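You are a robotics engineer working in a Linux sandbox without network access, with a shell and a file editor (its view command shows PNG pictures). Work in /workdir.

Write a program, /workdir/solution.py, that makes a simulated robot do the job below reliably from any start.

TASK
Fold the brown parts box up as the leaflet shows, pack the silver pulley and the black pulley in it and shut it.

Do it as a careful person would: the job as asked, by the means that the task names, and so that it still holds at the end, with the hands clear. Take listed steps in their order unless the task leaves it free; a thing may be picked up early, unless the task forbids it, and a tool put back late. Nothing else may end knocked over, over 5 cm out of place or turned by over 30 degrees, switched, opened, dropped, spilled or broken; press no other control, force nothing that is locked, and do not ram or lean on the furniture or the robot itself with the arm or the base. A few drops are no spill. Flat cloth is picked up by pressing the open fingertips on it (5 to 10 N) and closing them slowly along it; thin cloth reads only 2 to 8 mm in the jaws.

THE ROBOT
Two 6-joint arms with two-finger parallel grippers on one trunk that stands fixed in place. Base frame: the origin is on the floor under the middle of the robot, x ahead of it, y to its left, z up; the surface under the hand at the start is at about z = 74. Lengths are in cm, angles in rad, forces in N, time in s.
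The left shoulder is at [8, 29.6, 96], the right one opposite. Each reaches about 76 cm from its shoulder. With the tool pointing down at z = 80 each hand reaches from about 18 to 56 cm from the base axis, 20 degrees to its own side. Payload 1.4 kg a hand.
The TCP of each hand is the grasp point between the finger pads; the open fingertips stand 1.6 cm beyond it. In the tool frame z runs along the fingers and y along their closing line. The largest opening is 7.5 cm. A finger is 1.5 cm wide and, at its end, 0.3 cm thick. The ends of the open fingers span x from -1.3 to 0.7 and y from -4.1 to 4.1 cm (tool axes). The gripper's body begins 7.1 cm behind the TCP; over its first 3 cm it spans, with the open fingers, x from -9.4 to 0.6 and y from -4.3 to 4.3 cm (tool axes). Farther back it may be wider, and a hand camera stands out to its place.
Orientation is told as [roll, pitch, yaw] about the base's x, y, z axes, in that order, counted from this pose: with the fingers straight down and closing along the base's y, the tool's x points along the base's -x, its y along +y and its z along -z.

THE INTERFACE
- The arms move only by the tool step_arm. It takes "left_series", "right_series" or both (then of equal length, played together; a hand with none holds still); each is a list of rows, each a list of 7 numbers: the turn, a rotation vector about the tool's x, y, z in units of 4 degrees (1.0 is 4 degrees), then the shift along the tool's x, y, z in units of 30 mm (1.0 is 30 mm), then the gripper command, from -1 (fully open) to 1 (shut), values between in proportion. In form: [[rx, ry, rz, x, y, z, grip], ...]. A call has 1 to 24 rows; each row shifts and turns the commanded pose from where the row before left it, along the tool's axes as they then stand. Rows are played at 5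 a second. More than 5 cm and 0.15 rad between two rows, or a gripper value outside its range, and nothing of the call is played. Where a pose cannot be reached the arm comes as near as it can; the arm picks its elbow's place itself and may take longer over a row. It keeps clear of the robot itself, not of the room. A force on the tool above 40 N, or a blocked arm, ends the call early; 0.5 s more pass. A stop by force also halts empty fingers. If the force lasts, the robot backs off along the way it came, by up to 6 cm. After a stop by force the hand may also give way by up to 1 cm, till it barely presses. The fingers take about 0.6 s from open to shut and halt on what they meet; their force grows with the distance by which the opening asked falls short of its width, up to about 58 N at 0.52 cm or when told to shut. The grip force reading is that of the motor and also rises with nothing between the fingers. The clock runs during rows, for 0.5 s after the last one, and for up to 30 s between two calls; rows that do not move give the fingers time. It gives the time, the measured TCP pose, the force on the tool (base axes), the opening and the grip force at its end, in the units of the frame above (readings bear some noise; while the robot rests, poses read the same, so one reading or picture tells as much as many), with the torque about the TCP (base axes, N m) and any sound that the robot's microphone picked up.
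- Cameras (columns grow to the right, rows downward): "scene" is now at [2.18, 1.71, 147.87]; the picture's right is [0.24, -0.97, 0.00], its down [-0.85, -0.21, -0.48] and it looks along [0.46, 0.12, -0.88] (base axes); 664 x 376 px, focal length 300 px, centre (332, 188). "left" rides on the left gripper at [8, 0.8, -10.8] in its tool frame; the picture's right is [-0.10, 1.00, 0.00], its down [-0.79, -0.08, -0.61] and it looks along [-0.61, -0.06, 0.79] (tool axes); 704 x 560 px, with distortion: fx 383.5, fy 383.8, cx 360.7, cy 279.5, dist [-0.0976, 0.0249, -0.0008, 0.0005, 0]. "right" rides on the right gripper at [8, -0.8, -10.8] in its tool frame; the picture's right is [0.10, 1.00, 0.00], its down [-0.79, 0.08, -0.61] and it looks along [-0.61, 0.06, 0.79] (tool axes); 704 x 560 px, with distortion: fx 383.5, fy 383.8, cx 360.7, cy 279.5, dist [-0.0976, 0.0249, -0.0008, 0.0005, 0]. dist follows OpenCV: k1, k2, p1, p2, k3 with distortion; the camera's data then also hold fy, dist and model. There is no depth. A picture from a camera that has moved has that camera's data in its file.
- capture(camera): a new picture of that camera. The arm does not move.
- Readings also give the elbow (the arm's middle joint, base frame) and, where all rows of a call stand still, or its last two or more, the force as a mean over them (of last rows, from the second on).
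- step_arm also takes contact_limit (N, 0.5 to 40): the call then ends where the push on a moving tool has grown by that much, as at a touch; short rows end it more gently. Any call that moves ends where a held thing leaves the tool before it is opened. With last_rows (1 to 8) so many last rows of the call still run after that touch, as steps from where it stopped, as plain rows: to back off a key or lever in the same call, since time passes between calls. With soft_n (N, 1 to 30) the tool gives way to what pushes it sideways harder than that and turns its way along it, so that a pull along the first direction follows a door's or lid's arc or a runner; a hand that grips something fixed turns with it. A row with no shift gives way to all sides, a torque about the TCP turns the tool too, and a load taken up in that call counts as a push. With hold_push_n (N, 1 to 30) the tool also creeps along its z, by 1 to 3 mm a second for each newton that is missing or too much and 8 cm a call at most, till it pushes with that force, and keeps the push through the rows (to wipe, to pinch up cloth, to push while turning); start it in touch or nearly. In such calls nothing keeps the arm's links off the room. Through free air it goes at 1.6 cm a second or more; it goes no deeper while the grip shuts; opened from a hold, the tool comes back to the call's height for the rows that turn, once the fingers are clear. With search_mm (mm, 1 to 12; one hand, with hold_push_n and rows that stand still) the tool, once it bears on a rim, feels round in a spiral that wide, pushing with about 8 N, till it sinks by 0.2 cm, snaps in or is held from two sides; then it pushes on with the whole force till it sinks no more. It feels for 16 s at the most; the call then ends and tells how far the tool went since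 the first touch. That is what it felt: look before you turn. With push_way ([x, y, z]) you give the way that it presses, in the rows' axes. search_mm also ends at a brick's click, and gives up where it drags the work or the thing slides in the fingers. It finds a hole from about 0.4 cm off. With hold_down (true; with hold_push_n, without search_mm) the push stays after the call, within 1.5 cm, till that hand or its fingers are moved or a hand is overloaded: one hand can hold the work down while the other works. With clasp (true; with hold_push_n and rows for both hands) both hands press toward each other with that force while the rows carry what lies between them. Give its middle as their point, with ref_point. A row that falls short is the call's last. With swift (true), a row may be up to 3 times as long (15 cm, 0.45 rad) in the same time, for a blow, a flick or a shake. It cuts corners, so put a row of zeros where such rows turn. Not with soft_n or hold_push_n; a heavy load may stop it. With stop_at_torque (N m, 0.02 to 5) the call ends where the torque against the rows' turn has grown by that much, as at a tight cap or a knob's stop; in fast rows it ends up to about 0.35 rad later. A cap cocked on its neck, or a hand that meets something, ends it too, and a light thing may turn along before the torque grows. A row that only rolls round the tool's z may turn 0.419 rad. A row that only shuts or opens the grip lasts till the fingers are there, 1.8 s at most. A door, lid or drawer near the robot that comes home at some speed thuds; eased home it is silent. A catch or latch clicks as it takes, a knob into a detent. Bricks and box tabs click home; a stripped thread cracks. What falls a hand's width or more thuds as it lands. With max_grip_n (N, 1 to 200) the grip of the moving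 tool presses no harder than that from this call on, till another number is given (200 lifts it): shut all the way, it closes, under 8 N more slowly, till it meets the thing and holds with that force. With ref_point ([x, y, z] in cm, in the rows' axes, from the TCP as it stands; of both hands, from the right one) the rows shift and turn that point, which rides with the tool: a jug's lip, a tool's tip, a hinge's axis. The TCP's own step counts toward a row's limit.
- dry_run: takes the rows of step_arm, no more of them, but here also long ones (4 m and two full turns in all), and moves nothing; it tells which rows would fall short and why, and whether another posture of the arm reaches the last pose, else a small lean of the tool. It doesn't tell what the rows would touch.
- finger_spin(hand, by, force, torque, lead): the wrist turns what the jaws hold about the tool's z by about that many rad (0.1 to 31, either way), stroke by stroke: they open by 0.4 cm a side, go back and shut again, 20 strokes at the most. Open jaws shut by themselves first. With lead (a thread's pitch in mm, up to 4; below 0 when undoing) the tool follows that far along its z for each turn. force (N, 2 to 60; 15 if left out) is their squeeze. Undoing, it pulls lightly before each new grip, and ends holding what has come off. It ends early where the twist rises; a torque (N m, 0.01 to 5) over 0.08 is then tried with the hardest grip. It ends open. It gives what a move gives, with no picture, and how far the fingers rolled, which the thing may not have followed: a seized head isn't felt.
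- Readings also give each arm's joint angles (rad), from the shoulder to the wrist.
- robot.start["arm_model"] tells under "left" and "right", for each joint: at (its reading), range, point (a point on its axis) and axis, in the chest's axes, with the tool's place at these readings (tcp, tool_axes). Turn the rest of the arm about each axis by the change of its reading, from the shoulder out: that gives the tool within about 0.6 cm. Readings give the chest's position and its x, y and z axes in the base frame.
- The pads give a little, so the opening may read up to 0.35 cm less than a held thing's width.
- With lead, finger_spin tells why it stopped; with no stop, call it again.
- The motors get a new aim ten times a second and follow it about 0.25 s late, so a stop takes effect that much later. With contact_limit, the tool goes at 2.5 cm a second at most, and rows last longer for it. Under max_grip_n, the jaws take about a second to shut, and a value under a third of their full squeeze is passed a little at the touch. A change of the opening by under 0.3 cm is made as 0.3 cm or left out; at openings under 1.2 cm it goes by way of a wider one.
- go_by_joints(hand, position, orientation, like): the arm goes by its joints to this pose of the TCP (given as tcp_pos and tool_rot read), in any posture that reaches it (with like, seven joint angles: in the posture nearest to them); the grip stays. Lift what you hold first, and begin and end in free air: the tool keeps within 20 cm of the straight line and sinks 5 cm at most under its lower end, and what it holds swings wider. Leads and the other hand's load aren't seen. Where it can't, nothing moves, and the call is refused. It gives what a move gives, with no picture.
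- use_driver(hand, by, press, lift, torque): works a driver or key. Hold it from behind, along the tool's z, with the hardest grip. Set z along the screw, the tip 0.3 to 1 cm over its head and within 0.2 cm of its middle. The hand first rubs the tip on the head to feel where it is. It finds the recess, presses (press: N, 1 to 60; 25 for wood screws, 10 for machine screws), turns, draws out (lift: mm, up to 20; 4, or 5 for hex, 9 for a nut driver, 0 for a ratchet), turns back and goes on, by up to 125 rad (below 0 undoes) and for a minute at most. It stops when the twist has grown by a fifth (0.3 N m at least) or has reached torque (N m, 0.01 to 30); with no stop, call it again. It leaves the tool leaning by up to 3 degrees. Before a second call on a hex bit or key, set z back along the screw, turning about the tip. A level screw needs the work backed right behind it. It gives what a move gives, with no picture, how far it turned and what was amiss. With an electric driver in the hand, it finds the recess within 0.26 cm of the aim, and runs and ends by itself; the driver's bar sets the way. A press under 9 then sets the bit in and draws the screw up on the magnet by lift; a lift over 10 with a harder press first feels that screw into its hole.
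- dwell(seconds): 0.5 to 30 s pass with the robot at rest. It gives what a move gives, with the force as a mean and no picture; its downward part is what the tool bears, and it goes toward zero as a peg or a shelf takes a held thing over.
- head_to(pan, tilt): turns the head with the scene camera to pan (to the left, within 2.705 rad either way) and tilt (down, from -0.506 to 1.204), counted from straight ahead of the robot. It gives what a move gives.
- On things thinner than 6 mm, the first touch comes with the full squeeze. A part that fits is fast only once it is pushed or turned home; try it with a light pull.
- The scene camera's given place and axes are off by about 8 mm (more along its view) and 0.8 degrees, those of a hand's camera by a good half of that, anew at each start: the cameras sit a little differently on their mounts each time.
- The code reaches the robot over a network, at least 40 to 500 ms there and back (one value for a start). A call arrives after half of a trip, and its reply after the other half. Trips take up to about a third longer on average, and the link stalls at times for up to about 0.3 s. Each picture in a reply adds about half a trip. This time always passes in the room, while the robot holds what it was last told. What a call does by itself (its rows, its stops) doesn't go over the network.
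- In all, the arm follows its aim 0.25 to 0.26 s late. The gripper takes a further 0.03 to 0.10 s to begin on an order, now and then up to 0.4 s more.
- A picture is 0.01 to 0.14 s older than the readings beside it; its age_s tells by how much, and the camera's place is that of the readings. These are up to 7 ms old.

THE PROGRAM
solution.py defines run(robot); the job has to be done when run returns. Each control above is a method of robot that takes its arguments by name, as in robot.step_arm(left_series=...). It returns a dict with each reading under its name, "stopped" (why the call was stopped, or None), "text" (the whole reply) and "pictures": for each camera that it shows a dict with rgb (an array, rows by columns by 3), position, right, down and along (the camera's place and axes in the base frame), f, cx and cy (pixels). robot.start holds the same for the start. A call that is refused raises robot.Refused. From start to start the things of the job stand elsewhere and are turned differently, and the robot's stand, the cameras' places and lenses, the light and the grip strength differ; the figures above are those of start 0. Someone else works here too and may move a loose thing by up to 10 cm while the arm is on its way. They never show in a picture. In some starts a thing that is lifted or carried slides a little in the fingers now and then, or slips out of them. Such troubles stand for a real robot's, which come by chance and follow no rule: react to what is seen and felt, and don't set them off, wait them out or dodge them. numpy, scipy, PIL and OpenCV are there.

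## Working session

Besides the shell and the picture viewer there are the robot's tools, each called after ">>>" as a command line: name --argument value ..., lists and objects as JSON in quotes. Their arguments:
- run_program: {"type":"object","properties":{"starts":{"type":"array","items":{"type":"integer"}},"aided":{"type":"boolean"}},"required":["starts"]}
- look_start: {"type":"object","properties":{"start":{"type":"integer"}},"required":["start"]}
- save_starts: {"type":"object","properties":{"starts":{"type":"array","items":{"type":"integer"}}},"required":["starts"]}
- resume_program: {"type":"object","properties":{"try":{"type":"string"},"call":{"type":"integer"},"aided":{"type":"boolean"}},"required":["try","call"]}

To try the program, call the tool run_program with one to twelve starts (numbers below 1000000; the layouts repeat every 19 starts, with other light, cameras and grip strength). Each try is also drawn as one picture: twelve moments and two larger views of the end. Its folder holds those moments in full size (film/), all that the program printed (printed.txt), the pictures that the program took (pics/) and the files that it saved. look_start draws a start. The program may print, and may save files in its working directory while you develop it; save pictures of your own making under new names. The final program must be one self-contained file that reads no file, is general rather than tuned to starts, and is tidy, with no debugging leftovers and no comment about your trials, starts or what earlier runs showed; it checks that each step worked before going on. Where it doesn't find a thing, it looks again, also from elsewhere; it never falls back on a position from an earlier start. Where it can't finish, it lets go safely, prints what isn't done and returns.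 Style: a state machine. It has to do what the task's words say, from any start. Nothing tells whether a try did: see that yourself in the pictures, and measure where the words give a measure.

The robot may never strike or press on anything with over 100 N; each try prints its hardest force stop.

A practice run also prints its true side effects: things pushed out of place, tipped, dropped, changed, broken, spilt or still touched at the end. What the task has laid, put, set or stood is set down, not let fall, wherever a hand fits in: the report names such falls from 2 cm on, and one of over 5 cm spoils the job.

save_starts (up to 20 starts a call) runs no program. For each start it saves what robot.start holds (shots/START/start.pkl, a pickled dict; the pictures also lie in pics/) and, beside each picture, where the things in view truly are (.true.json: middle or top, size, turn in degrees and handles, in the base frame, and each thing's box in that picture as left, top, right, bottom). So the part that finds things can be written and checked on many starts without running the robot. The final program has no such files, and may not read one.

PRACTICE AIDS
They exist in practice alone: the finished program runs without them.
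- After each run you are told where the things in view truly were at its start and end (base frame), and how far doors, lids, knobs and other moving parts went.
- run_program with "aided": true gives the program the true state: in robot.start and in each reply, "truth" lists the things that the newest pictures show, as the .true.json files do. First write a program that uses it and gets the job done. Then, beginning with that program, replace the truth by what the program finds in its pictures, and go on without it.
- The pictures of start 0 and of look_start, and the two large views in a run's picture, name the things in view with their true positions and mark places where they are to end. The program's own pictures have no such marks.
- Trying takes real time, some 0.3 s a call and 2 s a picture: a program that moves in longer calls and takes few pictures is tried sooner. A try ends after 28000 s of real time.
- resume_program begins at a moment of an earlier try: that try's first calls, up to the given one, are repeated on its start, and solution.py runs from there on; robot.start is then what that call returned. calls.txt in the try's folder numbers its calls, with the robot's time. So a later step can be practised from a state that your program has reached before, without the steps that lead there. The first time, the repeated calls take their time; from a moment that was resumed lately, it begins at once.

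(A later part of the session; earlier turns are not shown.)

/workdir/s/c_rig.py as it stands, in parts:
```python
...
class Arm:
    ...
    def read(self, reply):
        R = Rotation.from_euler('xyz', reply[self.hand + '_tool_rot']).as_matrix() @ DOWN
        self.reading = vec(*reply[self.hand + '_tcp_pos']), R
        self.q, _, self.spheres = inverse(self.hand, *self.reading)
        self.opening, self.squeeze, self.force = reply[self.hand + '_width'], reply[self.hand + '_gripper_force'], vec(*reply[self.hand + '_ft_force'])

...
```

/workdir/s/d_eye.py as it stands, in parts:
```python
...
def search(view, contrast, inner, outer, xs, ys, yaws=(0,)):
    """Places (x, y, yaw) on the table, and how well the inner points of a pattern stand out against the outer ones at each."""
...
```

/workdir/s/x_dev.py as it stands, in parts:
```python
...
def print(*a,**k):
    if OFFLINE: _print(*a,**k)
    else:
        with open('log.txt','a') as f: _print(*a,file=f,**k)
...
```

```bash
cd /workdir && cat s/j_lid.py s/k_states.py
```

```text
    # ---- the lid

    def swing(self): return self.angles['back wall'] + self.angles['lid']

    def raise_back(self):
        """Take the lid by a wing and swing it up, so that the back wall stands; the other hand holds the floor down."""
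        def way(grip, swing, width=0.0, back=0.0, rows=1, pull=0.0):
            _, side, y = grip
            wing, lid = Shape(self.angles).frame(side + ' wing'), lid_frame(swing, self.angles['lid'])
            R = lid.R @ about(Y, 8 * SIGN[side]) @ lid.R.T @ about(X, np.interp(swing, (0, 45, 75), (-10, -10, 12))) @ tool(-90)
            point = wing.out(vec(-SIGN[side] * (8.68 + 1.2), y, 0)) - Z * CARD / 2
            return Way(lid.out(point) - R[:, 2] * back, R, width, lid.R[:, 1] * pull, rows)
        now, grips, rims = max(0, self.swing()), list(product(SIGN, SIGN, (18.5, 20, 21.5))), self.obstacles()
        options = [(g[0], [way(g, now, 4, 7)] + [way(g, swing) for swing in (now, 50, 75)] + [way(g, 42, 4, 8)], 0.01 * (g[2] - 18.5)) for g in grips]
        holds = [(hand, [Way(vec(x, y, CARD + tip_drop(R, 0)) + off, R, 0.0) for off in (-8 * R[:, 2], NONE, -2 * Z)], 0.001 * lean + 0.015 * (1 - y))
                 for hand in SIGN for R, lean in upright_tools() for x in (-4.5, 0, 4.5) for y in (-3, -1, 1)]
        i, j = self.choose(lambda: self.best_pair(options, holds, (), rims), 'the lid', 0)
        grip, hand, (holder, (_, hold, _), _) = grips[i], grips[i][0], holds[j]
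        self.note('raise', grip, holder, hold.tip, hold.R[:, 2])
        self.rig.park(hand)
        self.hold_down(holder, hold, 22)
        self.hover(hand, way(grip, now, 4, 7))
        self.steer(hand, [way(grip, now, 4, rows=4)], tries=2)
        self.move(hand, [way(grip, now, rows=7)], max_grip_n=10)
        for stage in np.array_split(np.linspace(now, 75, 16), 4):
            self.steer(hand, [way(grip, swing, pull=2) for swing in stage], axes=(0.5, 0.5, 0.5))
            self.note('held')
        self.rig.wait(15)
        self.move(hand, [way(grip, swing) for swing in np.linspace(75, 42, 7)])
        self.move(hand, [way(grip, 42, 4, rows=5), way(grip, 42, 4, 8)], max_grip_n=200)
        self.let_go(holder)
        self.rig.rest()
        self.sense(None, [('back wall', 0, 95), ('lid', -10, 20)])
        self.report('back wall', 'lid')

    def plan_closing(self):
        pushers = [Pusher(*choice, self.angles['lid']) for choice in product(SIGN, range(-120, 121, 30), (45, 55), (-6, -3, 0, 3, 6))]
        guides = [Guide(*choice) for choice in product(SIGN, (0, 180), (-20, -10, 0, 10), (-3, 0, 3))]
        alone = [(p.hand, [p.on_lid(self.swing(), 2), p.on_lid(75), p.on_lid(110)], 0) for p in pushers]
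        pushing = [(p.hand, [p.on_lid(HANDOVER), p.on_wall(0)], 0.003 * (55 - p.slant) + 0.0003 * abs(p.yaw)) for p in pushers]
        guiding = [(g.hand, [g.way(HANDOVER, 3, 5), g.way(HANDOVER, 3), g.way(172), g.way(180, roll=-4)], 0.002 * abs(g.pitch)) for g in guides]

        def plan():
            cramped = 0.22 - self.worth(self.rate(alone)[0], 0)
            return self.best_pair([(hand, ways, penalty + more) for (hand, ways, penalty), more in zip(pushing, cramped)], guiding)
        i, j = self.choose(plan, 'the lid', -0.12)
        return pushers[i], guides[j]

    def push_lid(self, pusher):
        hand, now = pusher.hand, min(self.swing(), 140)
        start = pusher.on_lid(now, 2)
        behind = start.tip + Y * (4 * cosd(now) + 2)
        self.hover(hand, start._replace(tip=behind + Z * 6), 22, False)
        self.steer(hand, [start._replace(tip=behind), start], max_grip_n=200)
        for stage in np.array_split(np.linspace(now, HANDOVER, 28), 7):
            self.steer(hand, [pusher.on_lid(swing) for swing in stage], axes=(0.5, 0.5, 0.5))
            self.note('held')
        self.angles.update({'back wall': 90, 'lid': HANDOVER - 90})

    def tuck_flap(self, pusher, guide, start, lean):
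        """Bend the flap in with the front finger, lead it down behind the front wall and press on the lid. Tells whether the lid went down."""
        backer, hand, arm = pusher.hand, guide.hand, self.arms[guide.hand]
        for ahead, pull in ((2, 0), (1.3, 2), (0.6, 4), (0, 6), (0, 7)):
            self.rig.move({backer: [pusher.on_wall(guide.x, push=pull, rows=3)], hand: [guide.way(start, ahead, roll=lean, pull=pull, rows=3)]}, self.box)
        for swing in np.linspace(start + 1, 172, 7):
            ahead = np.clip(ahead + (arm.goal[0] - arm.actual()[0]) @ self.box.R[:, 1] - 0.2, -1.2, 0)
            self.steer(hand, [guide.way(swing, ahead, roll=np.interp(swing, (169, 172), (lean, 17)), pull=7, rows=2)], axes=Z)
        self.rig.move({backer: [pusher.on_wall(guide.x, push=1, rows=4)], hand: [guide.way(173, 1.0, roll=14, rows=4)]}, self.box)
        for swing, ahead, roll, press in ((173, 1.8, 9, 0), (174, 2, 2, 0), (177, 2, -4, 2), (180, 2, -6, 6), (180, 2, -6, 14)):
            self.steer(hand, [guide.way(swing, ahead, roll=roll, press=press, rows=4)], axes=Y)
        gap = (arm.actual()[0] - arm.goal[0])[2]
        print(f'  the pressed lid stands {gap:.1f} cm over its place')
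        return gap < 0.6

    def close_lid(self):
        """One hand pushes the lid over from behind and then backs the box. The other takes the lid over and tucks its flap in,
        whose spring keeps the lid shut."""
        pusher, guide = self.plan_closing()
        backer, hand, x = pusher.hand, guide.hand, guide.x
        self.rig.park(hand)
        self.push_lid(pusher)
        self.approach(hand, guide.way(HANDOVER, 3, 5), 18)
        self.steer(hand, [guide.way(HANDOVER + 2, 3, rows=5)], tries=2, max_grip_n=200)
        self.move(backer, [pusher.on_lid(HANDOVER, 2), pusher.on_wall(x, vec(0, 2, 5))])
        self.steer(backer, [pusher.on_wall(x, Y * 1.2, rows=4), pusher.on_wall(x, Y * 0.3, rows=3)])
        self.tucked = self.tuck_flap(pusher, guide, HANDOVER + 4, guide.LEAN)
        for lean in (22, 25):
            if not self.tucked:
                self.arms[hand].trim = NONE
                self.steer(hand, [guide.way(170, 3, roll=0, rows=4), guide.way(165, 3, roll=lean, rows=5)], tries=2)
                self.tucked = self.tuck_flap(pusher, guide, 166, lean)
        self.move(backer, [pusher.on_wall(x, Y * 1.5, rows=3), pusher.on_wall(x, vec(0, 4, 9))])
        self.rig.wait(15)
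        self.let_go(hand)
        self.rig.rest()
        self.angles.update({'lid': 88, 'flap': 90})
        self.sense(None, LID_CREASES)
        self.report('back wall', 'lid')

    # ---- the states

    def learn_hands(self):
        self.calibrate_scene()
        for hand in SIGN:
            self.calibrate(hand, 9)

    def centre(self):
        self.home = self.best_place(8)
        self.note('home', self.home.p, self.home.yaw, self.rig.bench.leaflet.p, self.rig.bench.leaflet.yaw)
        self.slide_to(self.home)
        self.calibrate_scene()
        for hand in SIGN:
            self.calibrate(hand, 4)

    def raise_sides(self):
        for name in ('right side', 'left side'):
            self.crease(name, 85, 155)

    def fold_ears(self):
        for name in EARS:
            self.repeat(lambda: self.fold_ear(name), lambda: self.angles[name] > 76, f'the {name} does not stay in')
            self.mark(name)

    def bend_hem(self):
        self.crease('wall top', 76, 150)

    def close_front(self):
        self.crease('front wall', 20, 85)
        self.repeat(self.lock, lambda: self.angles['front wall'] > 82, 'the front wall does not lock')

    def fold_lid_panels(self):
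        self.crease('flap', 48, 105)
        for name in ('right wing', 'left wing'):
            self.crease(name, 84, 165)
            self.bend(name, 165)
            self.tried.clear()

    def stand_back_wall(self):
        if self.lid_is_flat():
            self.home = self.best_place(3)
            self.slide_to(self.home)
        self.repeat(self.raise_back, lambda: self.swing() > 18, 'the back wall does not stay up')

    def shut(self):
        self.repeat(self.close_lid, lambda: self.tucked and self.swing() > 168, 'the lid does not stay shut')

    def repeat(self, step, done, trouble):
        for _ in range(3):
            if not done():
                step()
        if not done():
            raise Setback(trouble)

    def withdraw(self):
        """Set down what is held, and draw both hands back from whatever they touch."""
        with suppress(Setback):
            if self.load:
                self.check_load()
                tip, R = self.arms[self.load].actual()
                self.set_down(Way(self.box.into(vec(*tip[:2], TABLE + grip_offset(R)[2])), self.box.R.T @ R))
        self.load = None
        for hand in sorted(SIGN, key=lambda hand: self.arms[hand].width == OPEN):
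            if self.arms[hand].actual()[0][2] < TABLE + 22:
                with suppress(Setback):
                    self.rig.retreat(hand)
        self.rig.rest()

    def take_stock(self, state, panels):
        if self.rig.bench:
            self.sense(None, LID_CREASES if state in ('raise the back wall', 'shut the lid') else [])
        for name in panels:
            self.inspect(name)

    def run(self):
        """Go through the states. After a setback the hands draw back, look at the box anew and take the same state up again."""
        state, setbacks, begun = 'survey', 0, self.rig.clock
        while state and setbacks <= PATIENCE and self.rig.clock < begun + LONGEST:
            step, panels, after = STATES[state]
            print(f'{self.rig.clock:.0f} s: {state}')
            try:
                if setbacks:
                    self.withdraw()
                    self.take_stock(state, panels)
                step(self)
                state, setbacks, begun, self.tried = after, 0, self.rig.clock, []
                self.mark(f'> {state}')
            except Setback as setback:
                print(f'  setback: {setback}')
                setbacks += 1
                self.mark('setback')
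        with suppress(Setback):
            self.withdraw()
        print('not done: ' + ', '.join(list(STATES)[list(STATES).index(state):]) if state else 'the pulleys are packed and the box is shut')


SIDES = ['left side', 'right side']
LID_CREASES = [('back wall', 0, 95), ('lid', -10, 95)]
LID_PANELS = ['flap', 'left wing', 'right wing']
# name: what is done, the panels that are looked at anew after a setback, the next state
STATES = {
    'survey': (Job.survey, [], 'learn the hands'),
    'learn the hands': (Job.learn_hands, [], 'clear the pulleys away'),
    'clear the pulleys away': (Job.clear_away, [], 'centre the blank'),
    'centre the blank': (Job.centre, [], 'raise the sides'),
    'raise the sides': (Job.raise_sides, SIDES, 'fold the ears'),
    'fold the ears': (Job.fold_ears, SIDES, 'bend the hem'),
    'bend the hem': (Job.bend_hem, ['wall top'], 'close the front'),
    'close the front': (Job.close_front, ['front wall'], 'fold the flap and wings'),
    'fold the flap and wings': (Job.fold_lid_panels, LID_PANELS, 'raise the back wall'),
    'raise the back wall': (Job.stand_back_wall, [], 'pack the pulleys'),
    'pack the pulleys': (Job.pack, [], 'shut the lid'),
    'shut the lid': (Job.shut, [], None),
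}
```

```bash
cd /workdir && cat s/e_ways.py; cat runs/210_start52/printed.txt | tail -50; ls runs/210_start52/ runs/210_start52/film; ls runs/210_start52/pics | grep png | wc -l
```

```text
# ---------------------------------------------------------------- the job

ROLL = 36           # how far a hand leans over a panel that it folds, in degrees
COMFORT = 0.13      # least joint margin of a planned pose, in rad
LEAST_ROOM = 0.04
GRIP_HEIGHT = 0.6   # of the fingertips over the underside of a pulley
BRIDGE = 0.66       # width of the wall top
HANDOVER = 153      # the lid's swing at which one hand takes it over from the other
SEATS = [(-3.7, 1.2, CARD), (3.1, -1.0, CARD)]      # of the pulleys in the box
FLAT = dict.fromkeys(NAMES[1:], 0.0)
PATIENCE = 5        # setbacks in one state
LONGEST = 1600      # seconds in one state, after which a setback ends the job


class Pinch:
    """One finger stands on the card `inset` inside a crease; the other takes the panel beyond it by its edge."""

    def __init__(self, fold, hand, along, flip, pitch):
        self.fold, self.hand, self.out = fold, hand, vec(*fold.outward, 0)
        self.axis = np.cross(self.out, Z)
        self.point = vec(*fold.point, CARD) + along * self.axis
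        self.R = tool(math.degrees(math.atan2(self.out[1], self.out[0])) - 90 + 180 * flip, pitch)
        self.inset, self.level = 3.0, 0.0

    def way(self, roll, width, press=0.0, rows=1, jaws=None, lift=0.0):
        Q = about(self.axis, roll)
        tip = self.point - self.inset * self.out + Q @ (self.out * width / 2 + Z * tip_drop(self.R, 0)) + Z * lift
        return Way(tip, Q @ self.R, width if jaws is None else jaws, press * (0.3 * sind(roll) * self.out - Z), rows,
                   Q @ self.out * -width / 2 * (roll > 0))

    def standing(self, roll, width, press=0.0, draw=0.0, rows=1, jaws=None, lift=0.0):
        """All the load on the inner finger; the roll counts from the level at which the outer one meets the edge."""
        way = self.way(roll, width, 0, rows, jaws, lift)
        return way._replace(R=about(self.axis, self.level) @ way.R, push=-Z * press - self.out * draw, at=-self.out * width / 2)

    def keys(self, flat):
        """The extreme poses of the work on a panel; a flat one is taken with wider jaws."""
        return [self.way(0, 6, lift=7), self.way(-6, 7.4 if flat else 6, lift=-2), self.way(ROLL + 4, 4, lift=-4), self.way(0, 6), self.way(ROLL, 4)]

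    def edge(self, angle, short=0.0):
        """How far out from the crease and how high over the card the panel's outer face is, that short of its edge."""
        along = self.fold.length - short
        return along * cosd(angle) + CARD / 2 * sind(angle), along * sind(angle) - CARD / 2 * (1 + cosd(angle))

    def bearing(self, angle, short, roll, width, push, rows):
        """The outer fingertip alone on the panel, that short of its edge."""
        Q, (out, up) = about(self.axis, roll), self.edge(angle, short)
        return Way(self.point + self.out * out + Z * up + Q @ (Z * tip_drop(self.R, 0) - self.out * width / 2), Q @ self.R, width, push, rows)

    def fingertip_short(self):
        """How far short of the edge of a panel that leans over the outer fingertip gets."""
        return max(0.9, self.fold.length - CARD - self.inset * sind(ROLL))

    def holding(self, roll, width, height):
        """The angle of a panel whose edge is held that high on the outer finger; this also tells the true inset."""
        angle = math.degrees(math.asin(min(1, (width * sind(roll) + height * cosd(roll) + CARD) / self.fold.length)))
        self.inset = np.clip(width * cosd(roll) - height * sind(roll) - self.edge(angle)[0], 0.9, self.inset)
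        return angle

    def course(self, now, height, angle):
        """Rolls and openings that take the panel over to an angle. Its edge keeps its place on the finger for as long as friction holds it."""
        short, angles = self.fingertip_short(), np.linspace(now + 5, angle, 16)
        free = min([at for at in angles if at - self.touching(at, height)[0] > 48] + [100])
        steps = [self.touching(at, np.interp(at, (free, 120), (height, short))) if at < 120 else self.touching(at, 0, short) for at in angles]
        return np.minimum(steps, (ROLL, OPEN))

    def touching(self, angle, height, short=0.0):
        """Roll and opening at which that point of the panel lies that high on the outer finger."""
        out, up = self.edge(angle, short)
        span = math.hypot(self.inset + out, up)
        return math.degrees(math.atan2(up, self.inset + out) - math.asin(min(1, height / span))), math.sqrt(max(span ** 2 - height ** 2, 0))


# slack: how far along the crease a pinch may sit; load: the force that bears on the panel when it is bent right over
Fold = namedtuple('Fold', 'point outward length slack load', defaults=(0,))
FOLDS = {'right side': Fold((9.15, 0), (1, 0), 3.92, 4, 23), 'left side': Fold((-9.15, 0), (-1, 0), 3.92, 4, 23),
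         'wall top': Fold((0, -12.07), (0, -1), 4.4, 2.2, 20), 'front wall': Fold((0, -8.16), (0, -1), 4, 2),
         'right wing': Fold((8.68, 20.8), (1, 0), 3.14, 2.5), 'left wing': Fold((-8.68, 20.8), (-1, 0), 3.14, 2.5),
         'flap': Fold((0, 27.34), (0, 1), 3.16, 3)}
EARS = {'right front ear': (1, -1), 'right back ear': (1, 1), 'left back ear': (-1, 1), 'left front ear': (-1, -1)}


FOOT = vec(0, -8.16, CARD / 2)      # the front wall's crease


def heading(angle): return vec(0, -cosd(angle), sind(angle))
def ridge(wall, top): return FOOT + 3.91 * heading(wall) + BRIDGE * heading(wall + top)


class Clamp:
    """One finger behind the front wall, the other over the hem that it carries."""
    HEIGHT = 2.5

    def __init__(self, hand, yaw, pitch, x): self.hand, self.R, self.x = hand, tool(yaw, pitch), x

    def way(self, wall, lean, width, push=NONE, rows=1, back=0.0, height=HEIGHT):
        """The outer fingertip that high up on the front wall."""
        Q, outer = about(X, lean), FOOT + X * self.x + height * heading(wall) + CARD / 2 * heading(wall - 90)
        return Way(outer + Q @ vec(0, width / 2, back + tip_drop(self.R, 0) / 2), Q @ self.R, width, push, rows)

    def before(self, back=0.0, rows=1):
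        """The outer fingertip just over the mat, outside the front wall."""
        return self.way(12, 50, OPEN, rows=rows, back=back, height=5.8)

    def shut(self, lean=0, push=NONE, height=2.1, width=1): return self.way(90, lean, width, push, 5, height=height)._replace(width=0)

    def on_hem(self, hem, push=NONE, rows=1):
        """The front wall upright, and the hem bent by that angle."""
        inner = ridge(90, min(hem, 90)) + np.interp(hem, (100, 145), (2.3, 3.3)) * heading(90 + hem) + CARD / 2 * heading(hem)
        span, lean = inner[1] - FOOT[1] + CARD / 2, max(0, math.degrees(math.atan2(inner[2] - CARD / 2 - self.HEIGHT, inner[1] - FOOT[1] + CARD / 2)))
        Q, width = about(X, lean), span / cosd(lean)
        return Way(inner + X * self.x + Q @ vec(0, -width / 2, tip_drop(self.R, 0) / 2), Q @ self.R, width, push, rows)


def finger_corners(R, depth):
    """Corners of the shut fingers that far behind their end, from the middle of their end."""
    return np.array([[x * (0.7 + 0.8 * depth * (x < 0)), y * (0.3 + 0.2 * depth), -depth] for x in (-1, 1) for y in (-1, 1)]) @ R.T


class Sweep:
    """Shut fingertips against the outer face of an ear. An ear that is pushed by its upper edge jams on the floor,
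    so the tips lead, start low and lift it over the first part of its way."""

    def __init__(self, name, hand, R, follow):
        (self.sx, self.sy), self.hand, self.R, self.follow = EARS[name], hand, R, follow
        self.up, self.inward = self.side_axes(80)

    def side_axes(self, side): return vec(self.sx * cosd(side), 0, sind(side)), vec(-self.sx * sind(side), 0, cosd(side))

    def at_side(self, side, face, push=0.0, lift=0.0, rows=1):
        """Fingertips on the inner (1) or outer (-1) face of the ear's side wall, with the wall at that angle."""
        up, inward = self.side_axes(side)
        reach = (np.r_[finger_corners(self.R, 0), finger_corners(self.R, 1.2)] @ inward * -face).max()
        return Way(vec(self.sx * 9.15, self.sy * 5.5, CARD / 2 + lift) + up * 2.6 + inward * face * (reach + CARD / 2), self.R, 0.0, -inward * face * push, rows)

    def touch(self, angle, height):
        """Fingertips, tool axes, the ear's normal, and how much farther the fingers stand out at its upper edge than at their end."""
        along, normal = cosd(angle) * self.sy * Y + sind(angle) * self.inward, cosd(angle) * self.inward - sind(angle) * self.sy * Y
        R = rot_z(math.radians(self.sx * self.sy * self.follow * max(angle, 0))) @ self.R
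        corners = np.r_[finger_corners(R, 0), finger_corners(R, 3.9 - height)]
        reach = corners @ normal
        lever = np.average(corners @ along, weights=np.exp(4 * reach))
        tip = vec(self.sx * 9.15, self.sy * 7.82, 0) + self.up * height + along * (3.4 - lever) - normal * (reach.max() + CARD / 2)
        return tip, R, normal, reach[4:].max() - reach[:4].max()

    def way(self, angle, push=0.0, lift=0.0, rows=1, height=None):
        tip, R, normal, _ = self.touch(angle, height or np.interp(angle, (-25, 45, 105, 150), (1, 1.7, 2.1, 1.6)))
        return Way(tip + Z * lift, R, 0.0, normal * push, rows)

    def penalty(self): return sum(weight * max(0, self.touch(angle, 1.5)[3] + 0.15) for angle, weight in ((10, 0.15), (40, 0.08), (85, 0.08), (130, 0.03)))


def lid_frame(swing, crease):
    """The lid's frame when it has swung that far from the mat. Its own crease stays as it is till the back wall stands."""
    back = np.clip(swing - crease, 0, 90)
    return Shape({**FLAT, 'back wall': back, 'lid': swing - back}).frame('lid')


class Pusher(namedtuple('Pusher', 'hand yaw slant x crease')):
    """Shut fingertips behind the box."""

    def on_lid(self, swing, off=0.0):
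        R, lid = about(X, -np.interp(swing, (80, 125), (self.slant, 45))) @ tool(self.yaw), lid_frame(swing, self.crease)
        reach = (np.r_[finger_corners(R, 0), finger_corners(R, 3)] @ lid.R[:, 2]).max()
        return Way(lid.out(vec(self.x, np.interp(swing, (25, 100, HANDOVER), (24, 25, 17.5)), -CARD / 2 - reach - off)), R, 0.0)

    def on_wall(self, x, off=NONE, push=0.0, rows=1):
        R = about(X, -25) @ tool(self.yaw)
        return Way(vec(x, 8.16 + CARD / 2 - finger_corners(R, 0)[:, 1].min(), 2.4) + off, R, 0.0, -Y * push, rows)


class Guide(namedtuple('Guide', 'hand yaw pitch x')):
    """Open fingers, the rear one on the lid and the front one before the flap."""
    LEAN = 19

    def way(self, swing, ahead=0.0, lift=0.0, roll=LEAN, pull=0.0, press=0.0, rows=1):
        lid, Q, R = lid_frame(swing, 0), about(X, 180 + roll), tool(self.yaw, self.pitch)
        rear = vec(self.x, 27.5 - OPEN / cosd(self.LEAN) + ahead, -CARD / 2 - tip_drop(R, 0))
        return Way(lid.out(rear - Q @ Y * OPEN / 2) + Z * lift, lid.R @ Q @ R, OPEN, lid.R @ vec(0, -pull, press), rows)


def grip_offset(R):
    """Where the fingertips are from the middle of the underside of a pulley that they hold."""
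    return 0.9 * R[:, 2] * [1, 1, 0] + Z * (GRIP_HEIGHT + tip_drop(R, 0) / 2)


def upright_tools(leans=(0, 14, 27)):
    """Tool axes all round, upright and leaning every way, with the lean of each."""
    return [(about(rot_z(math.radians(way)) @ X, lean) @ tool(yaw), lean) for yaw in range(0, 360, 30)
            for lean in leans for way in range(0, 360 if lean else 1, 45)]


  wall top at 11 degrees
  wall top at 23 degrees
  wall top at 35 degrees
  wall top at 60 degrees
  wall top at 74 degrees
  wall top at 93 degrees
2011 s: close the front
  front wall at 21 degrees
2132 s: fold the flap and wings
  flap at 23 degrees
  flap at 50 degrees
  right wing at 28 degrees
  right wing at 42 degrees
  right wing at 81 degrees
  right wing at 95 degrees
  left wing at 24 degrees
  left wing at 49 degrees
  left wing at 93 degrees
2754 s: raise the back wall
  box slid to 40.2, 3.4, turned by -1 degrees
  back wall at 31 degrees, lid at 0 degrees
2854 s: pack the pulleys
  setback: the pulley has moved
2913 s: pack the pulleys
2967 s: shut the lid
  box slid to 39.2, 2.7, turned by -1 degrees
  box slid to 39.2, 2.7, turned by -1 degrees
  the pressed lid stands 1.2 cm over its place
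  the pressed lid stands 1.4 cm over its place
  the pressed lid stands 1.8 cm over its place
  back wall at 10 degrees, lid at 90 degrees
  the pressed lid stands 0.8 cm over its place
  the pressed lid stands 1.3 cm over its place
  the pressed lid stands 2.1 cm over its place
  back wall at 16 degrees, lid at 87 degrees
  the pressed lid stands -0.2 cm over its place
  back wall at 18 degrees, lid at 88 degrees
  setback: the lid does not stay shut
3413 s: shut the lid
  the pressed lid stands -3.3 cm over its place
  back wall at 1 degrees, lid at 86 degrees
  the pressed lid stands -1.6 cm over its place
  back wall at 14 degrees, lid at 86 degrees
  the pressed lid stands -2.6 cm over its place
  back wall at 6 degrees, lid at 76 degrees
  setback: the lid does not stay shut
3700 s: shut the lid
  the pressed lid stands -1.6 cm over its place
  back wall at 94 degrees, lid at 88 degrees
the pulleys are packed and the box is shut
runs/210_start52/:
calls.txt
film
film.png
pics
printed.txt
solution.py

runs/210_start52/film:
00_0s.png
01_1191s.png
02_1960s.png
03_2443s.png
04_2663s.png
05_2858s.png
06_2952s.png
07_3016s.png
08_3331s.png
09_3513s.png
10_3700s.png
11_3809s.png
238
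```

View /workdir/runs/210_start52/film.png

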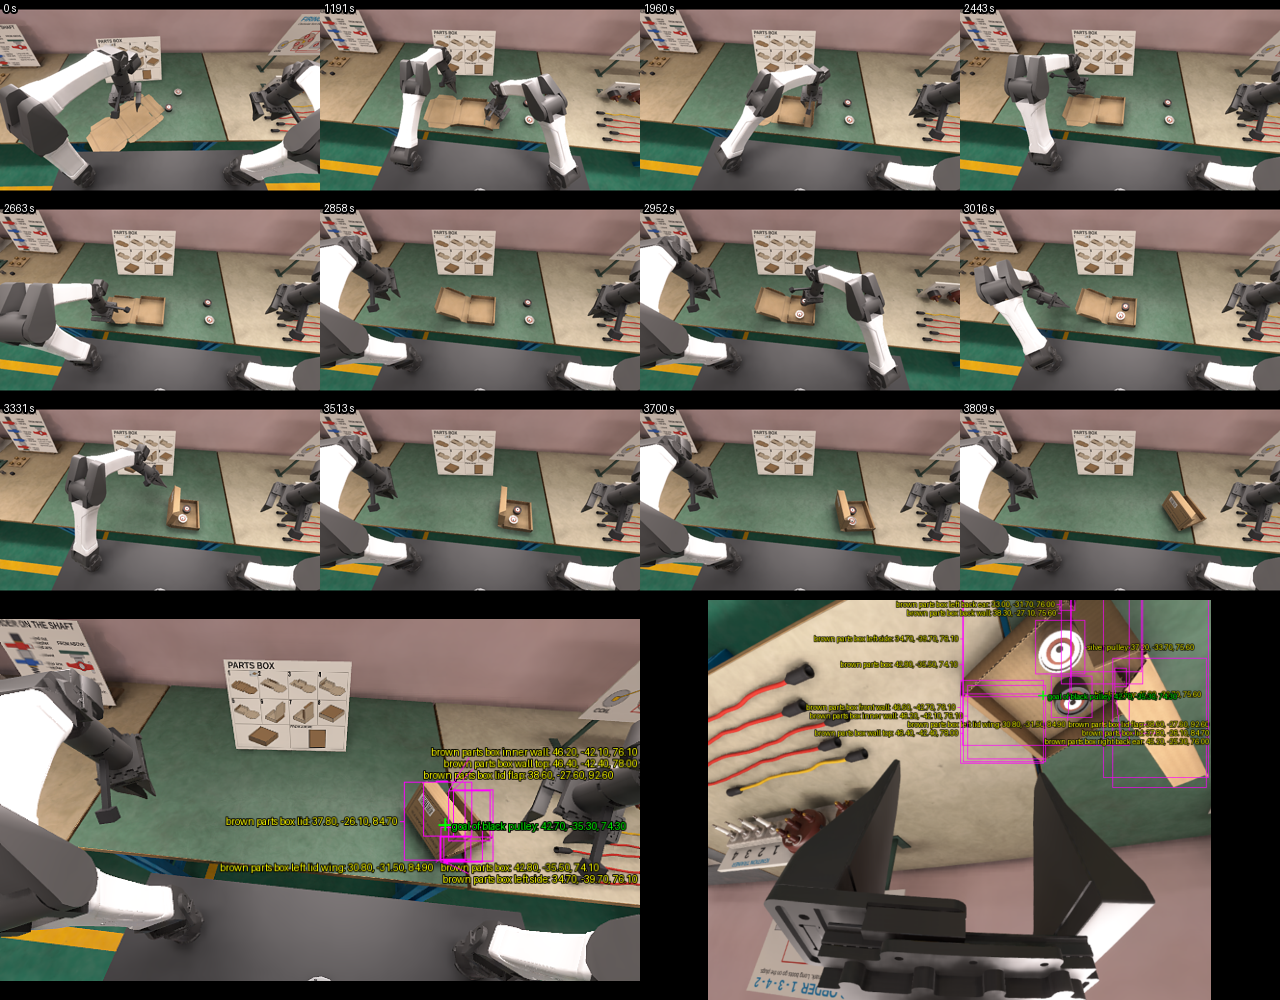

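```bash
cd /workdir && awk '$0 ~ /[0-9]/' runs/210_start52/calls.txt | sed -n '1,3p'; wc -l runs/210_start52/calls.txt; python3 - <<'E'
import re
L=open('runs/210_start52/calls.txt').read().splitlines()
for l in L:
    m=re.search(r'(\d+\.?\d*) s',l)
    if m and 2960<float(m.group(1))<3160: print(l[:150])
E
ls runs/210_start52/pics | grep png | tail -70 | tr '\n' ' '
```

```text
1 1.0 s go_by_joints
2 3.1 s step_arm
3 4.3 s go_by_joints
1472 runs/210_start52/calls.txt
1089 2965.8 s step_arm
1090 2967.3 s step_arm
1091 2967.7 s capture
1092 2974.1 s step_arm
1093 2975.2 s step_arm
1094 2977.9 s step_arm
1095 2980.5 s step_arm
1096 2982.0 s step_arm
1097 2984.5 s step_arm
1098 2989.4 s step_arm
1099 2989.8 s capture
1100 2995.8 s step_arm
1101 2996.9 s step_arm
1102 2999.6 s step_arm
1103 3001.9 s step_arm
1104 3003.5 s step_arm
1105 3006.0 s step_arm
1106 3010.9 s step_arm
1107 3011.3 s capture
1108 3015.9 s step_arm
1109 3016.3 s capture
1110 3019.1 s step_arm
1111 3020.8 s step_arm
1112 3022.6 s step_arm
1113 3024.3 s step_arm
1114 3026.0 s step_arm
1115 3027.8 s step_arm
1116 3029.5 s step_arm
1117 3031.2 s step_arm
1118 3036.2 s step_arm
1119 3038.2 s step_arm
1120 3039.5 s step_arm
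1121 3041.4 s step_arm
1122 3043.7 s step_arm
1123 3045.2 s step_arm
1124 3046.7 s step_arm
1125 3048.2 s step_arm
1126 3049.8 s step_arm
1127 3051.4 s step_arm
1128 3052.7 s step_arm
1129 3054.0 s step_arm
1130 3055.3 s step_arm
1131 3056.6 s step_arm
1132 3057.9 s step_arm
1133 3059.2 s step_arm
1134 3060.5 s step_arm
1135 3062.3 s step_arm
1136 3064.1 s step_arm
1137 3065.8 s step_arm
1138 3067.5 s step_arm
1139 3069.2 s step_arm
1140 3070.9 s step_arm
1141 3073.8 s step_arm
1142 3075.1 s step_arm
1143 3076.6 s step_arm
1144 3078.2 s step_arm
1145 3079.8 s step_arm
1146 3081.3 s step_arm
1147 3082.8 s step_arm
1148 3084.1 s step_arm
1149 3085.4 s step_arm
1150 3086.7 s step_arm
1151 3088.0 s step_arm
1152 3089.3 s step_arm
1153 3090.6 s step_arm
1154 3092.0 s step_arm
1155 3093.7 s step_arm
1156 3095.4 s step_arm
1157 3097.1 s step_arm
1158 3098.8 s step_arm
1159 3100.5 s step_arm
1160 3102.2 s step_arm
1161 3105.2 s step_arm
1162 3106.4 s step_arm
1163 3108.0 s step_arm
1164 3109.5 s step_arm
1165 3111.0 s step_arm
1166 3112.5 s step_arm
1167 3114.0 s step_arm
1168 3115.3 s step_arm
1169 3116.7 s step_arm
1170 3118.0 s step_arm
1171 3119.3 s step_arm
1172 3120.6 s step_arm
1173 3121.9 s step_arm
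1174 3123.2 s step_arm
1175 3124.9 s step_arm
1176 3126.6 s step_arm
1177 3128.3 s step_arm
1178 3130.0 s step_arm
1179 3131.8 s step_arm
1180 3133.5 s step_arm
1181 3135.8 s step_arm
1182 3151.7 s dwell
1183 3154.6 s step_arm
1184 3158.9 s step_arm
614_scene.png 635_left.png 636_scene.png 638_left.png 639_scene.png 662_left.png 663_scene.png 672_scene.png 674_left.png 675_scene.png 700_left.png 701_scene.png 703_left.png 704_scene.png 713_left.png 714_scene.png 716_left.png 717_scene.png 727_left.png 728_scene.png 730_left.png 731_scene.png 741_left.png 742_scene.png 744_left.png 745_scene.png 756_left.png 757_scene.png 759_left.png 760_scene.png 773_left.png 774_scene.png 776_left.png 777_scene.png 798_left.png 799_scene.png 804_right.png 805_scene.png 829_right.png 830_scene.png 833_left.png 834_scene.png 857_left.png 858_scene.png 860_left.png 861_scene.png 870_left.png 871_scene.png 873_left.png 874_scene.png 911_left.png 912_scene.png 914_left.png 915_scene.png 924_left.png 925_scene.png 927_left.png 928_scene.png 939_left.png 940_scene.png 942_left.png 943_scene.png 955_left.png 956_scene.png 958_left.png 959_scene.png 970_left.png 971_scene.png 974_left.png 975_scene.png 
```

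```bash
cd /workdir && ls runs/210_start52/pics | grep png | sort -n | tail -32 | tr '\n' ' '; grep -n capture runs/210_start52/calls.txt | tail -24 | tr '\n' ';'; cat s/f_base.py
```

```text
1082_right.png 1085_right.png 1096_scene.png 1102_scene.png 1103_scene.png 1105_right.png 1108_right.png 1111_scene.png 1112_scene.png 1113_scene.png 1115_right.png 1118_right.png 1128_scene.png 1134_scene.png 1142_scene.png 1150_scene.png 1152_scene.png 1229_scene.png 1231_scene.png 1308_scene.png 1310_scene.png 1347_scene.png 1348_scene.png 1350_scene.png 1387_scene.png 1389_scene.png 1426_scene.png 1429_scene.png 1467_scene.png 1468_scene.png 1471_scene.png 1515_scene.png 1069:1069 2923.1 s capture;1070:1070 2924.0 s capture;1072:1072 2930.4 s capture;1075:1075 2934.3 s capture;1085:1085 2951.8 s capture;1091:1091 2967.7 s capture;1099:1099 2989.8 s capture;1107:1107 3011.3 s capture;1109:1109 3016.3 s capture;1186:1186 3164.2 s capture;1188:1188 3173.7 s capture;1265:1265 3320.5 s capture;1267:1267 3330.6 s capture;1304:1304 3413.7 s capture;1305:1305 3418.7 s capture;1307:1307 3429.1 s capture;1344:1344 3512.7 s capture;1346:1346 3522.7 s capture;1383:1383 3605.2 s capture;1386:1386 3617.2 s capture;1424:1424 3700.2 s capture;1425:1425 3705.3 s capture;1428:1428 3717.7 s capture;1472:1472 3808.3 s capture;class Job:
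    def __init__(self, robot):
        self.rig = Rig(robot)
        self.arms = self.rig.arms
        self.box, self.angles = None, dict(FLAT)
        self.scene, self.home, self.load, self.seats, self.tried, self.tucked = None, None, None, [], [], False

    def obstacles(self):
        """Points along the raised edges of the box and round the pulleys in it."""
        return np.concatenate([Shape(self.angles).rims()] + [seat + ring(PULLEY_RADIUS, z) for seat in self.seats for z in (1, PULLEY_HEIGHT)])

    # ---- looking

    def view(self, camera):
        picture = self.rig.call('capture', camera=camera)['pictures'][camera]
        if camera in SIGN:
            return View(picture, self.arms[camera].camera(), self.box)
        axes = Rotation.from_matrix(np.array([picture['right'], picture['down'], picture['along']]).T).as_matrix()
        return View(picture, self.scene or Frame(axes, vec(*picture['position'])), self.box)

    def sense(self, hand=None, changed=()):
        """Update the box from the scene camera and a hand's camera; changed: (crease, least angle, greatest angle)."""
        self.box = self.box.flat()
        views = [self.view(camera) for camera in ([hand] if hand else []) + ['scene']]
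        unsure, fits = [name for name, _, _ in changed], []
        found = self.locate(views[-1], [self.box, search_box(views[-1], self.angles, 13, 36)], unsure)
        for first in self.placings(views[0], [self.box, found.flat()], unsure) if hand else [found]:
            views[-1].box, views[0].box, angles = found, first, self.angles
            for name, low, high in changed:
                angles = scan_angle(views, angles, name, low, high)
            angles = fit_box(views, angles, {name: 4 if abs(angle) > 2 or name in unsure else 0.5 for name, angle in angles.items()}, (6, 3, 2))
            fits.append((support(views, angles) - 15 * (views[0].box.p[2] - TABLE) ** 2 - 3 * len(fits), angles, views[0].box, views[-1].box))
        _, self.angles, views[0].box, views[-1].box = max(fits, key=lambda fit: fit[0])
        self.box = views[0].box if hand and apart(views[0].box, found.flat()) < 1.8 else views[-1].box.flat()
        return views

    def placings(self, view, guesses, unsure):
        """The different places at which fits of the box in a view end, from some guesses."""
        places = []
        for reaches, view.box in product(((24, 12, 6, 3), (6, 3)), guesses):
            fit_box([view], self.angles, FIXED, reaches, unsure)
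            places += [view.box] * all(apart(view.box, place) > 0.4 for place in places)
        return places

    def locate(self, view, guesses, unsure):
        """Fit the box in a view from each of some guesses, and keep the best fit; the first guess is preferred."""
        fits = []
        for i, view.box in enumerate(guesses):
            fit_box([view], self.angles, FIXED, (24, 12, 6, 3), unsure)
            fits.append((view.fit(self.angles, unsure) - 0.03 * i, view.box))
        view.box = max(fits, key=lambda fit: fit[0])[1]
        return view.box

    # ---- planning

    def rate(self, options, avoid=()):
        """options: (hand, ways, penalty); avoid: points to keep clear of. Returns the room that each leaves and the spheres of its arm."""
        tips, axes, widths = (np.array([[way[k] for way in ways] for _, ways, _ in options], float) for k in range(3))
        room, spheres = np.zeros(len(options)), np.zeros((*widths.shape, len(RADII), 3))
        for hand in SIGN:
            mine = np.array([option[0] == hand for option in options])
            if mine.any():
                margins, spheres[mine] = self.rig.room(hand, self.box.out(tips[mine]), self.box.R @ axes[mine])
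                room[mine] = margins.min(1)
        for i in np.nonzero((room > 0) & (len(avoid) > 0))[0]:
            room[i] = min(room[i], 0.08 + gap_to_hand(avoid, tips[i], axes[i], widths[i])[tips[i, :, 2] > 0].min() / 5)
        return room, spheres

    @staticmethod
    def worth(room, penalty): return np.where(room > LEAST_ROOM, np.minimum(room, 0.22) - 2 * np.maximum(0, COMFORT - room) - penalty, -np.inf)

    def best(self, options, avoid=()):
        worth = self.worth(self.rate(options, avoid)[0], [option[2] for option in options])
        return worth.max(), int(np.argmax(worth))

    def best_pair(self, first, second, avoid=(), second_avoid=()):
        """The best two options, one for each hand, that keep clear of each other."""
        (room, spheres), (room2, spheres2) = self.rate(first, avoid), self.rate(second, second_avoid)
        hands2, penalty2 = np.array([option[0] for option in second]), np.array([option[2] for option in second])
        best = (-np.inf, None)
        for i in np.argsort(-self.worth(room, [option[2] for option in first]))[:150]:
            least, penalty = np.minimum(room[i], room2), first[i][2] + penalty2
            rivals = np.nonzero((hands2 != first[i][0]) & (self.worth(least, penalty) > best[0] + 0.003))[0]
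            if len(rivals):
                worth = self.worth(np.minimum(least[rivals], rooms_between(spheres[i], spheres2[rivals])), penalty[rivals])
                best = max(best, (worth.max(), (i, rivals[np.argmax(worth)])), key=lambda b: b[0])
        return best

    def choose(self, plan, what, good=0.1):
        """The choice that a plan makes. Where it would be cramped, the box is first slid to a place that suits it."""
        (worth, choice), here = plan(), self.box
        if worth < good:
            best, place = worth + 0.04, None
            for self.box in self.places(here):
                merit = plan()[0] - 0.003 * apart(self.box, here)
                if merit > best:
                    best, place = merit, self.box
                if best > good + 0.03:
                    break
            self.box = here
            self.note('relocate', what, float(worth), place and (place.p[:2], place.yaw), float(best))
            if place:
                self.slide_to(place)
                worth, choice = plan()
        if worth == -np.inf:
            raise Setback(f'the hands do not reach {what}')
        self.note('worth', what, float(worth))
        return choice

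    def places(self, here):
        """Places within reach of both hands where the box fits, the nearest to home first."""
        places = [self.home]
        for y, yaw in product((2, 8, 14), (-16, -8, 0, 8, 16) if self.lid_is_flat() else (here.yaw,)):
            places += [place for x in np.arange(44, 31, -0.5) for place in [Frame.on_table(x, y, yaw)] if self.fits(place)][::6]
        return sorted(filter(self.fits, places), key=lambda place: apart(place, self.home))

    def lid_is_flat(self): return self.angles['back wall'] + self.angles['lid'] < 10

    def fits(self, box):
        """Whether the box would lie on the mat there, clear of the other things."""
        points = box.out(Shape(self.angles).points()[::6] * [1, 1, 0])
        return self.rig.bench.on_mat(points).min() > -0.5 and self.rig.bench.gap(points).min() > 1.2

    def pick(self, options, what, avoid=(), good=0.1): return self.choose(lambda: self.best(options, avoid), what, good)

    @staticmethod
    def holds(spots):
        """Options for holding the box down with open fingers on one of the spots."""
        return [(hand, [Way(vec(*spot, CARD + tip_drop(R, OPEN)) + off, R, OPEN) for off in (-8 * R[:, 2], NONE, -3 * Z, -4 * R[:, 2])], 0.001 * abs(pitch))
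                for yaw in range(0, 360, 30) for pitch in (-28, -14, 0, 12, 24) for R in [tool(yaw, pitch)] for spot in spots for hand in SIGN]

    def pick_with_holder(self, options, spots, what, avoid=(), good=0.05):
        """The best option together with a pose in which the other hand holds the box down."""
        holds, rims = self.holds(spots), Shape(self.angles).rims()
        i, j = self.choose(lambda: self.best_pair(options, holds, avoid, rims), what, good)
        return i, (holds[j][0], holds[j][1][1])

    # ---- basic moves

    def move(self, hand, ways, **options): self.rig.move({hand: ways}, self.box, **options)

    def steer(self, hand, ways, axes=(1, 1, 1), tries=1, most=1.6, **options):
        """Move, and trim the next moves by what the fingertips have missed along these axes of the box."""
        arm = self.arms[hand]
        for _ in range(tries):
            self.move(hand, ways, **options)
            miss = (arm.goal[0] - arm.actual()[0]) @ self.box.R * axes
            trim = arm.trim + self.box.R @ miss * 0.8
            arm.trim, ways = trim / max(1, np.linalg.norm(trim) / most), [ways[-1]._replace(rows=2)]
            if np.linalg.norm(miss) < 0.15:
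                break

    def approach(self, hand, way, height=10):
        self.box = self.box.flat()
        self.rig.travel(hand, way.tip, way.R, way.width, self.box, height)

    def hold_down(self, hand, way, press):
        tip, R = way.tip, way.R
        self.approach(hand, Way(tip - R[:, 2] * 8, R, way.width))
        self.steer(hand, [Way(tip - R[:, 2] * 5, R)])
        self.move(hand, [Way(tip - R[:, 2], R), Way(tip, R, rows=3), Way(tip, R, push=-Z * press, rows=3)], max_grip_n=200)

    def let_go(self, hand):
        tip, R = self.arms[hand].goal
        self.rig.move({hand: [Way(tip, R, rows=3), Way(tip - R[:, 2], R, rows=2), Way(tip - R[:, 2] * 8, R)]})

    def slide_to(self, goal):
        for _ in range(5):
            if not self.lid_is_flat():
                goal = Frame(self.box.R, goal.p)
            before = apart(self.box, goal)
            if before < 1.2:
                break
            self.drag(goal)
            if abs(apart(self.box, goal) - before) < 0.3:
                break

    def drag(self, goal):
        """Slide the box over the mat with fingertips pressed on it: with one hand, or with both to turn it."""
        press, rims, self.box = 11, self.obstacles(), self.box.flat()
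        lid = ((0, 20), (4, 17), (-4, 17)) if self.lid_is_flat() else ()
        for share, both in ((1, True), (0.6, True), (1, False), (0.35, True), (0.7, False), (0.45, False), (0.25, False)):
            spin, shift = share * (goal.yaw - self.box.yaw), share * self.box.into(goal.p) * [1, 1, 0]
            if both and (abs(spin) < 3 or not lid):
                continue
            spin = spin if both else np.clip(spin, *np.linalg.norm(shift) * vec(-2, 2))

            def options(spots):
                return [(hand, [Way(t * shift + about(Z, t * spin) @ vec(*spot, CARD + tip_drop(R, OPEN) + dz), about(Z, t * spin) @ R, OPEN)
                                for t, dz in ((0, 0), (0, 7), (0.5, -1), (1.1, -1), (1, 7))], 0.001 * abs(pitch))
                        for yaw in range(0, 360, 30) for pitch in (-25, -12, 0, 15) for R in [tool(yaw, pitch)] for spot in spots for hand in SIGN]

            def clear(options): return [option for option, room in zip(options, self.rate([(h, keys[:2], 0) for h, keys, _ in options], rims)[0]) if room > 0.1]
            lists = [clear(options(spots)) for spots in ([((0, 0), (0, -3), (3, -2), (-3, -2)), lid] if both else [((0, 0), (0, 3), (0, -4.5), (3, 0), (-3, 0)) + lid])]
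            worth, choice = -np.inf, None
            if all(lists):
                worth, choice = self.best_pair(*lists) if both else self.best(*lists)
            if worth > 0.06:
                break
        if worth == -np.inf:
            raise Setback('the hands do not reach the box')
        plans = {options[i][0]: options[i][1] for options, i in zip(lists, np.atleast_1d(choice))}
        self.note('drag', share, both, float(worth), {h: k[0].tip for h, k in plans.items()})
        self.rig.rest()
        for hand, keys in plans.items():
            self.hold_down(hand, keys[0], press)
        ends = {hand: keys[-1].tip - Z * 7 for hand, keys in plans.items()}
        pulls = {hand: (ends[hand] - keys[0].tip) / max(2, np.linalg.norm(ends[hand] - keys[0].tip)) * 0.45 * press - Z * press for hand, keys in plans.items()}
        steps = np.linspace(0, 1, 3 + int(max(np.linalg.norm(ends[hand] - keys[0].tip) for hand, keys in plans.items()) + abs(spin) / 4))
        self.rig.move({hand: [Way(t * shift + about(Z, t * spin) @ keys[0].tip, about(Z, t * spin) @ keys[0].R, push=pulls[hand], rows=1 if t else 4) for t in steps]
                       for hand, keys in plans.items()}, self.box)
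        self.rig.move({hand: [Way(ends[hand], keys[-1].R, push=-Z * press / 2, rows=3)] for hand, keys in plans.items()}, self.box)
        for hand in plans:
            self.let_go(hand)
            self.rig.park(hand)
        self.box = Frame(self.box.R @ about(Z, 0.85 * spin), self.box.out(0.9 * shift))
        self.sense()
        print(f'  box slid to {self.box.p[0]:.1f}, {self.box.p[1]:.1f}, turned by {self.box.yaw:.0f} degrees')
```

```bash
cd /workdir && cat > /tmp/m.py <<'E'
import sys
from PIL import Image, ImageDraw
def mont(files,out,cols=3,crop=None,scale=1):
    ims=[Image.open(f).convert('RGB') for f in files]
    if crop: ims=[i.crop(crop) for i in ims]
    ims=[i.resize((int(i.width*scale),int(i.height*scale)),Image.LANCZOS) for i in ims]
    w=max(i.width for i in ims);h=max(i.height for i in ims)
    M=Image.new('RGB',(w*cols,h*((len(ims)+cols-1)//cols)))
    for k,(i,f) in enumerate(zip(ims,files)):
        ImageDraw.Draw(i).text((3,3),f.split('/')[-1],fill=(255,255,0)); M.paste(i,(k%cols*w,k//cols*h))
    M.save(out)
E
python3 -c "
import sys; sys.path.insert(0,'/tmp')
from m import *
mont(['runs/210_start52/pics/%d_scene.png'%k for k in (1128,1134,1142,1150,1152,1229)],'/tmp/o.png',3,(200,100,500,300),2)"
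```

```text
(no output)
```

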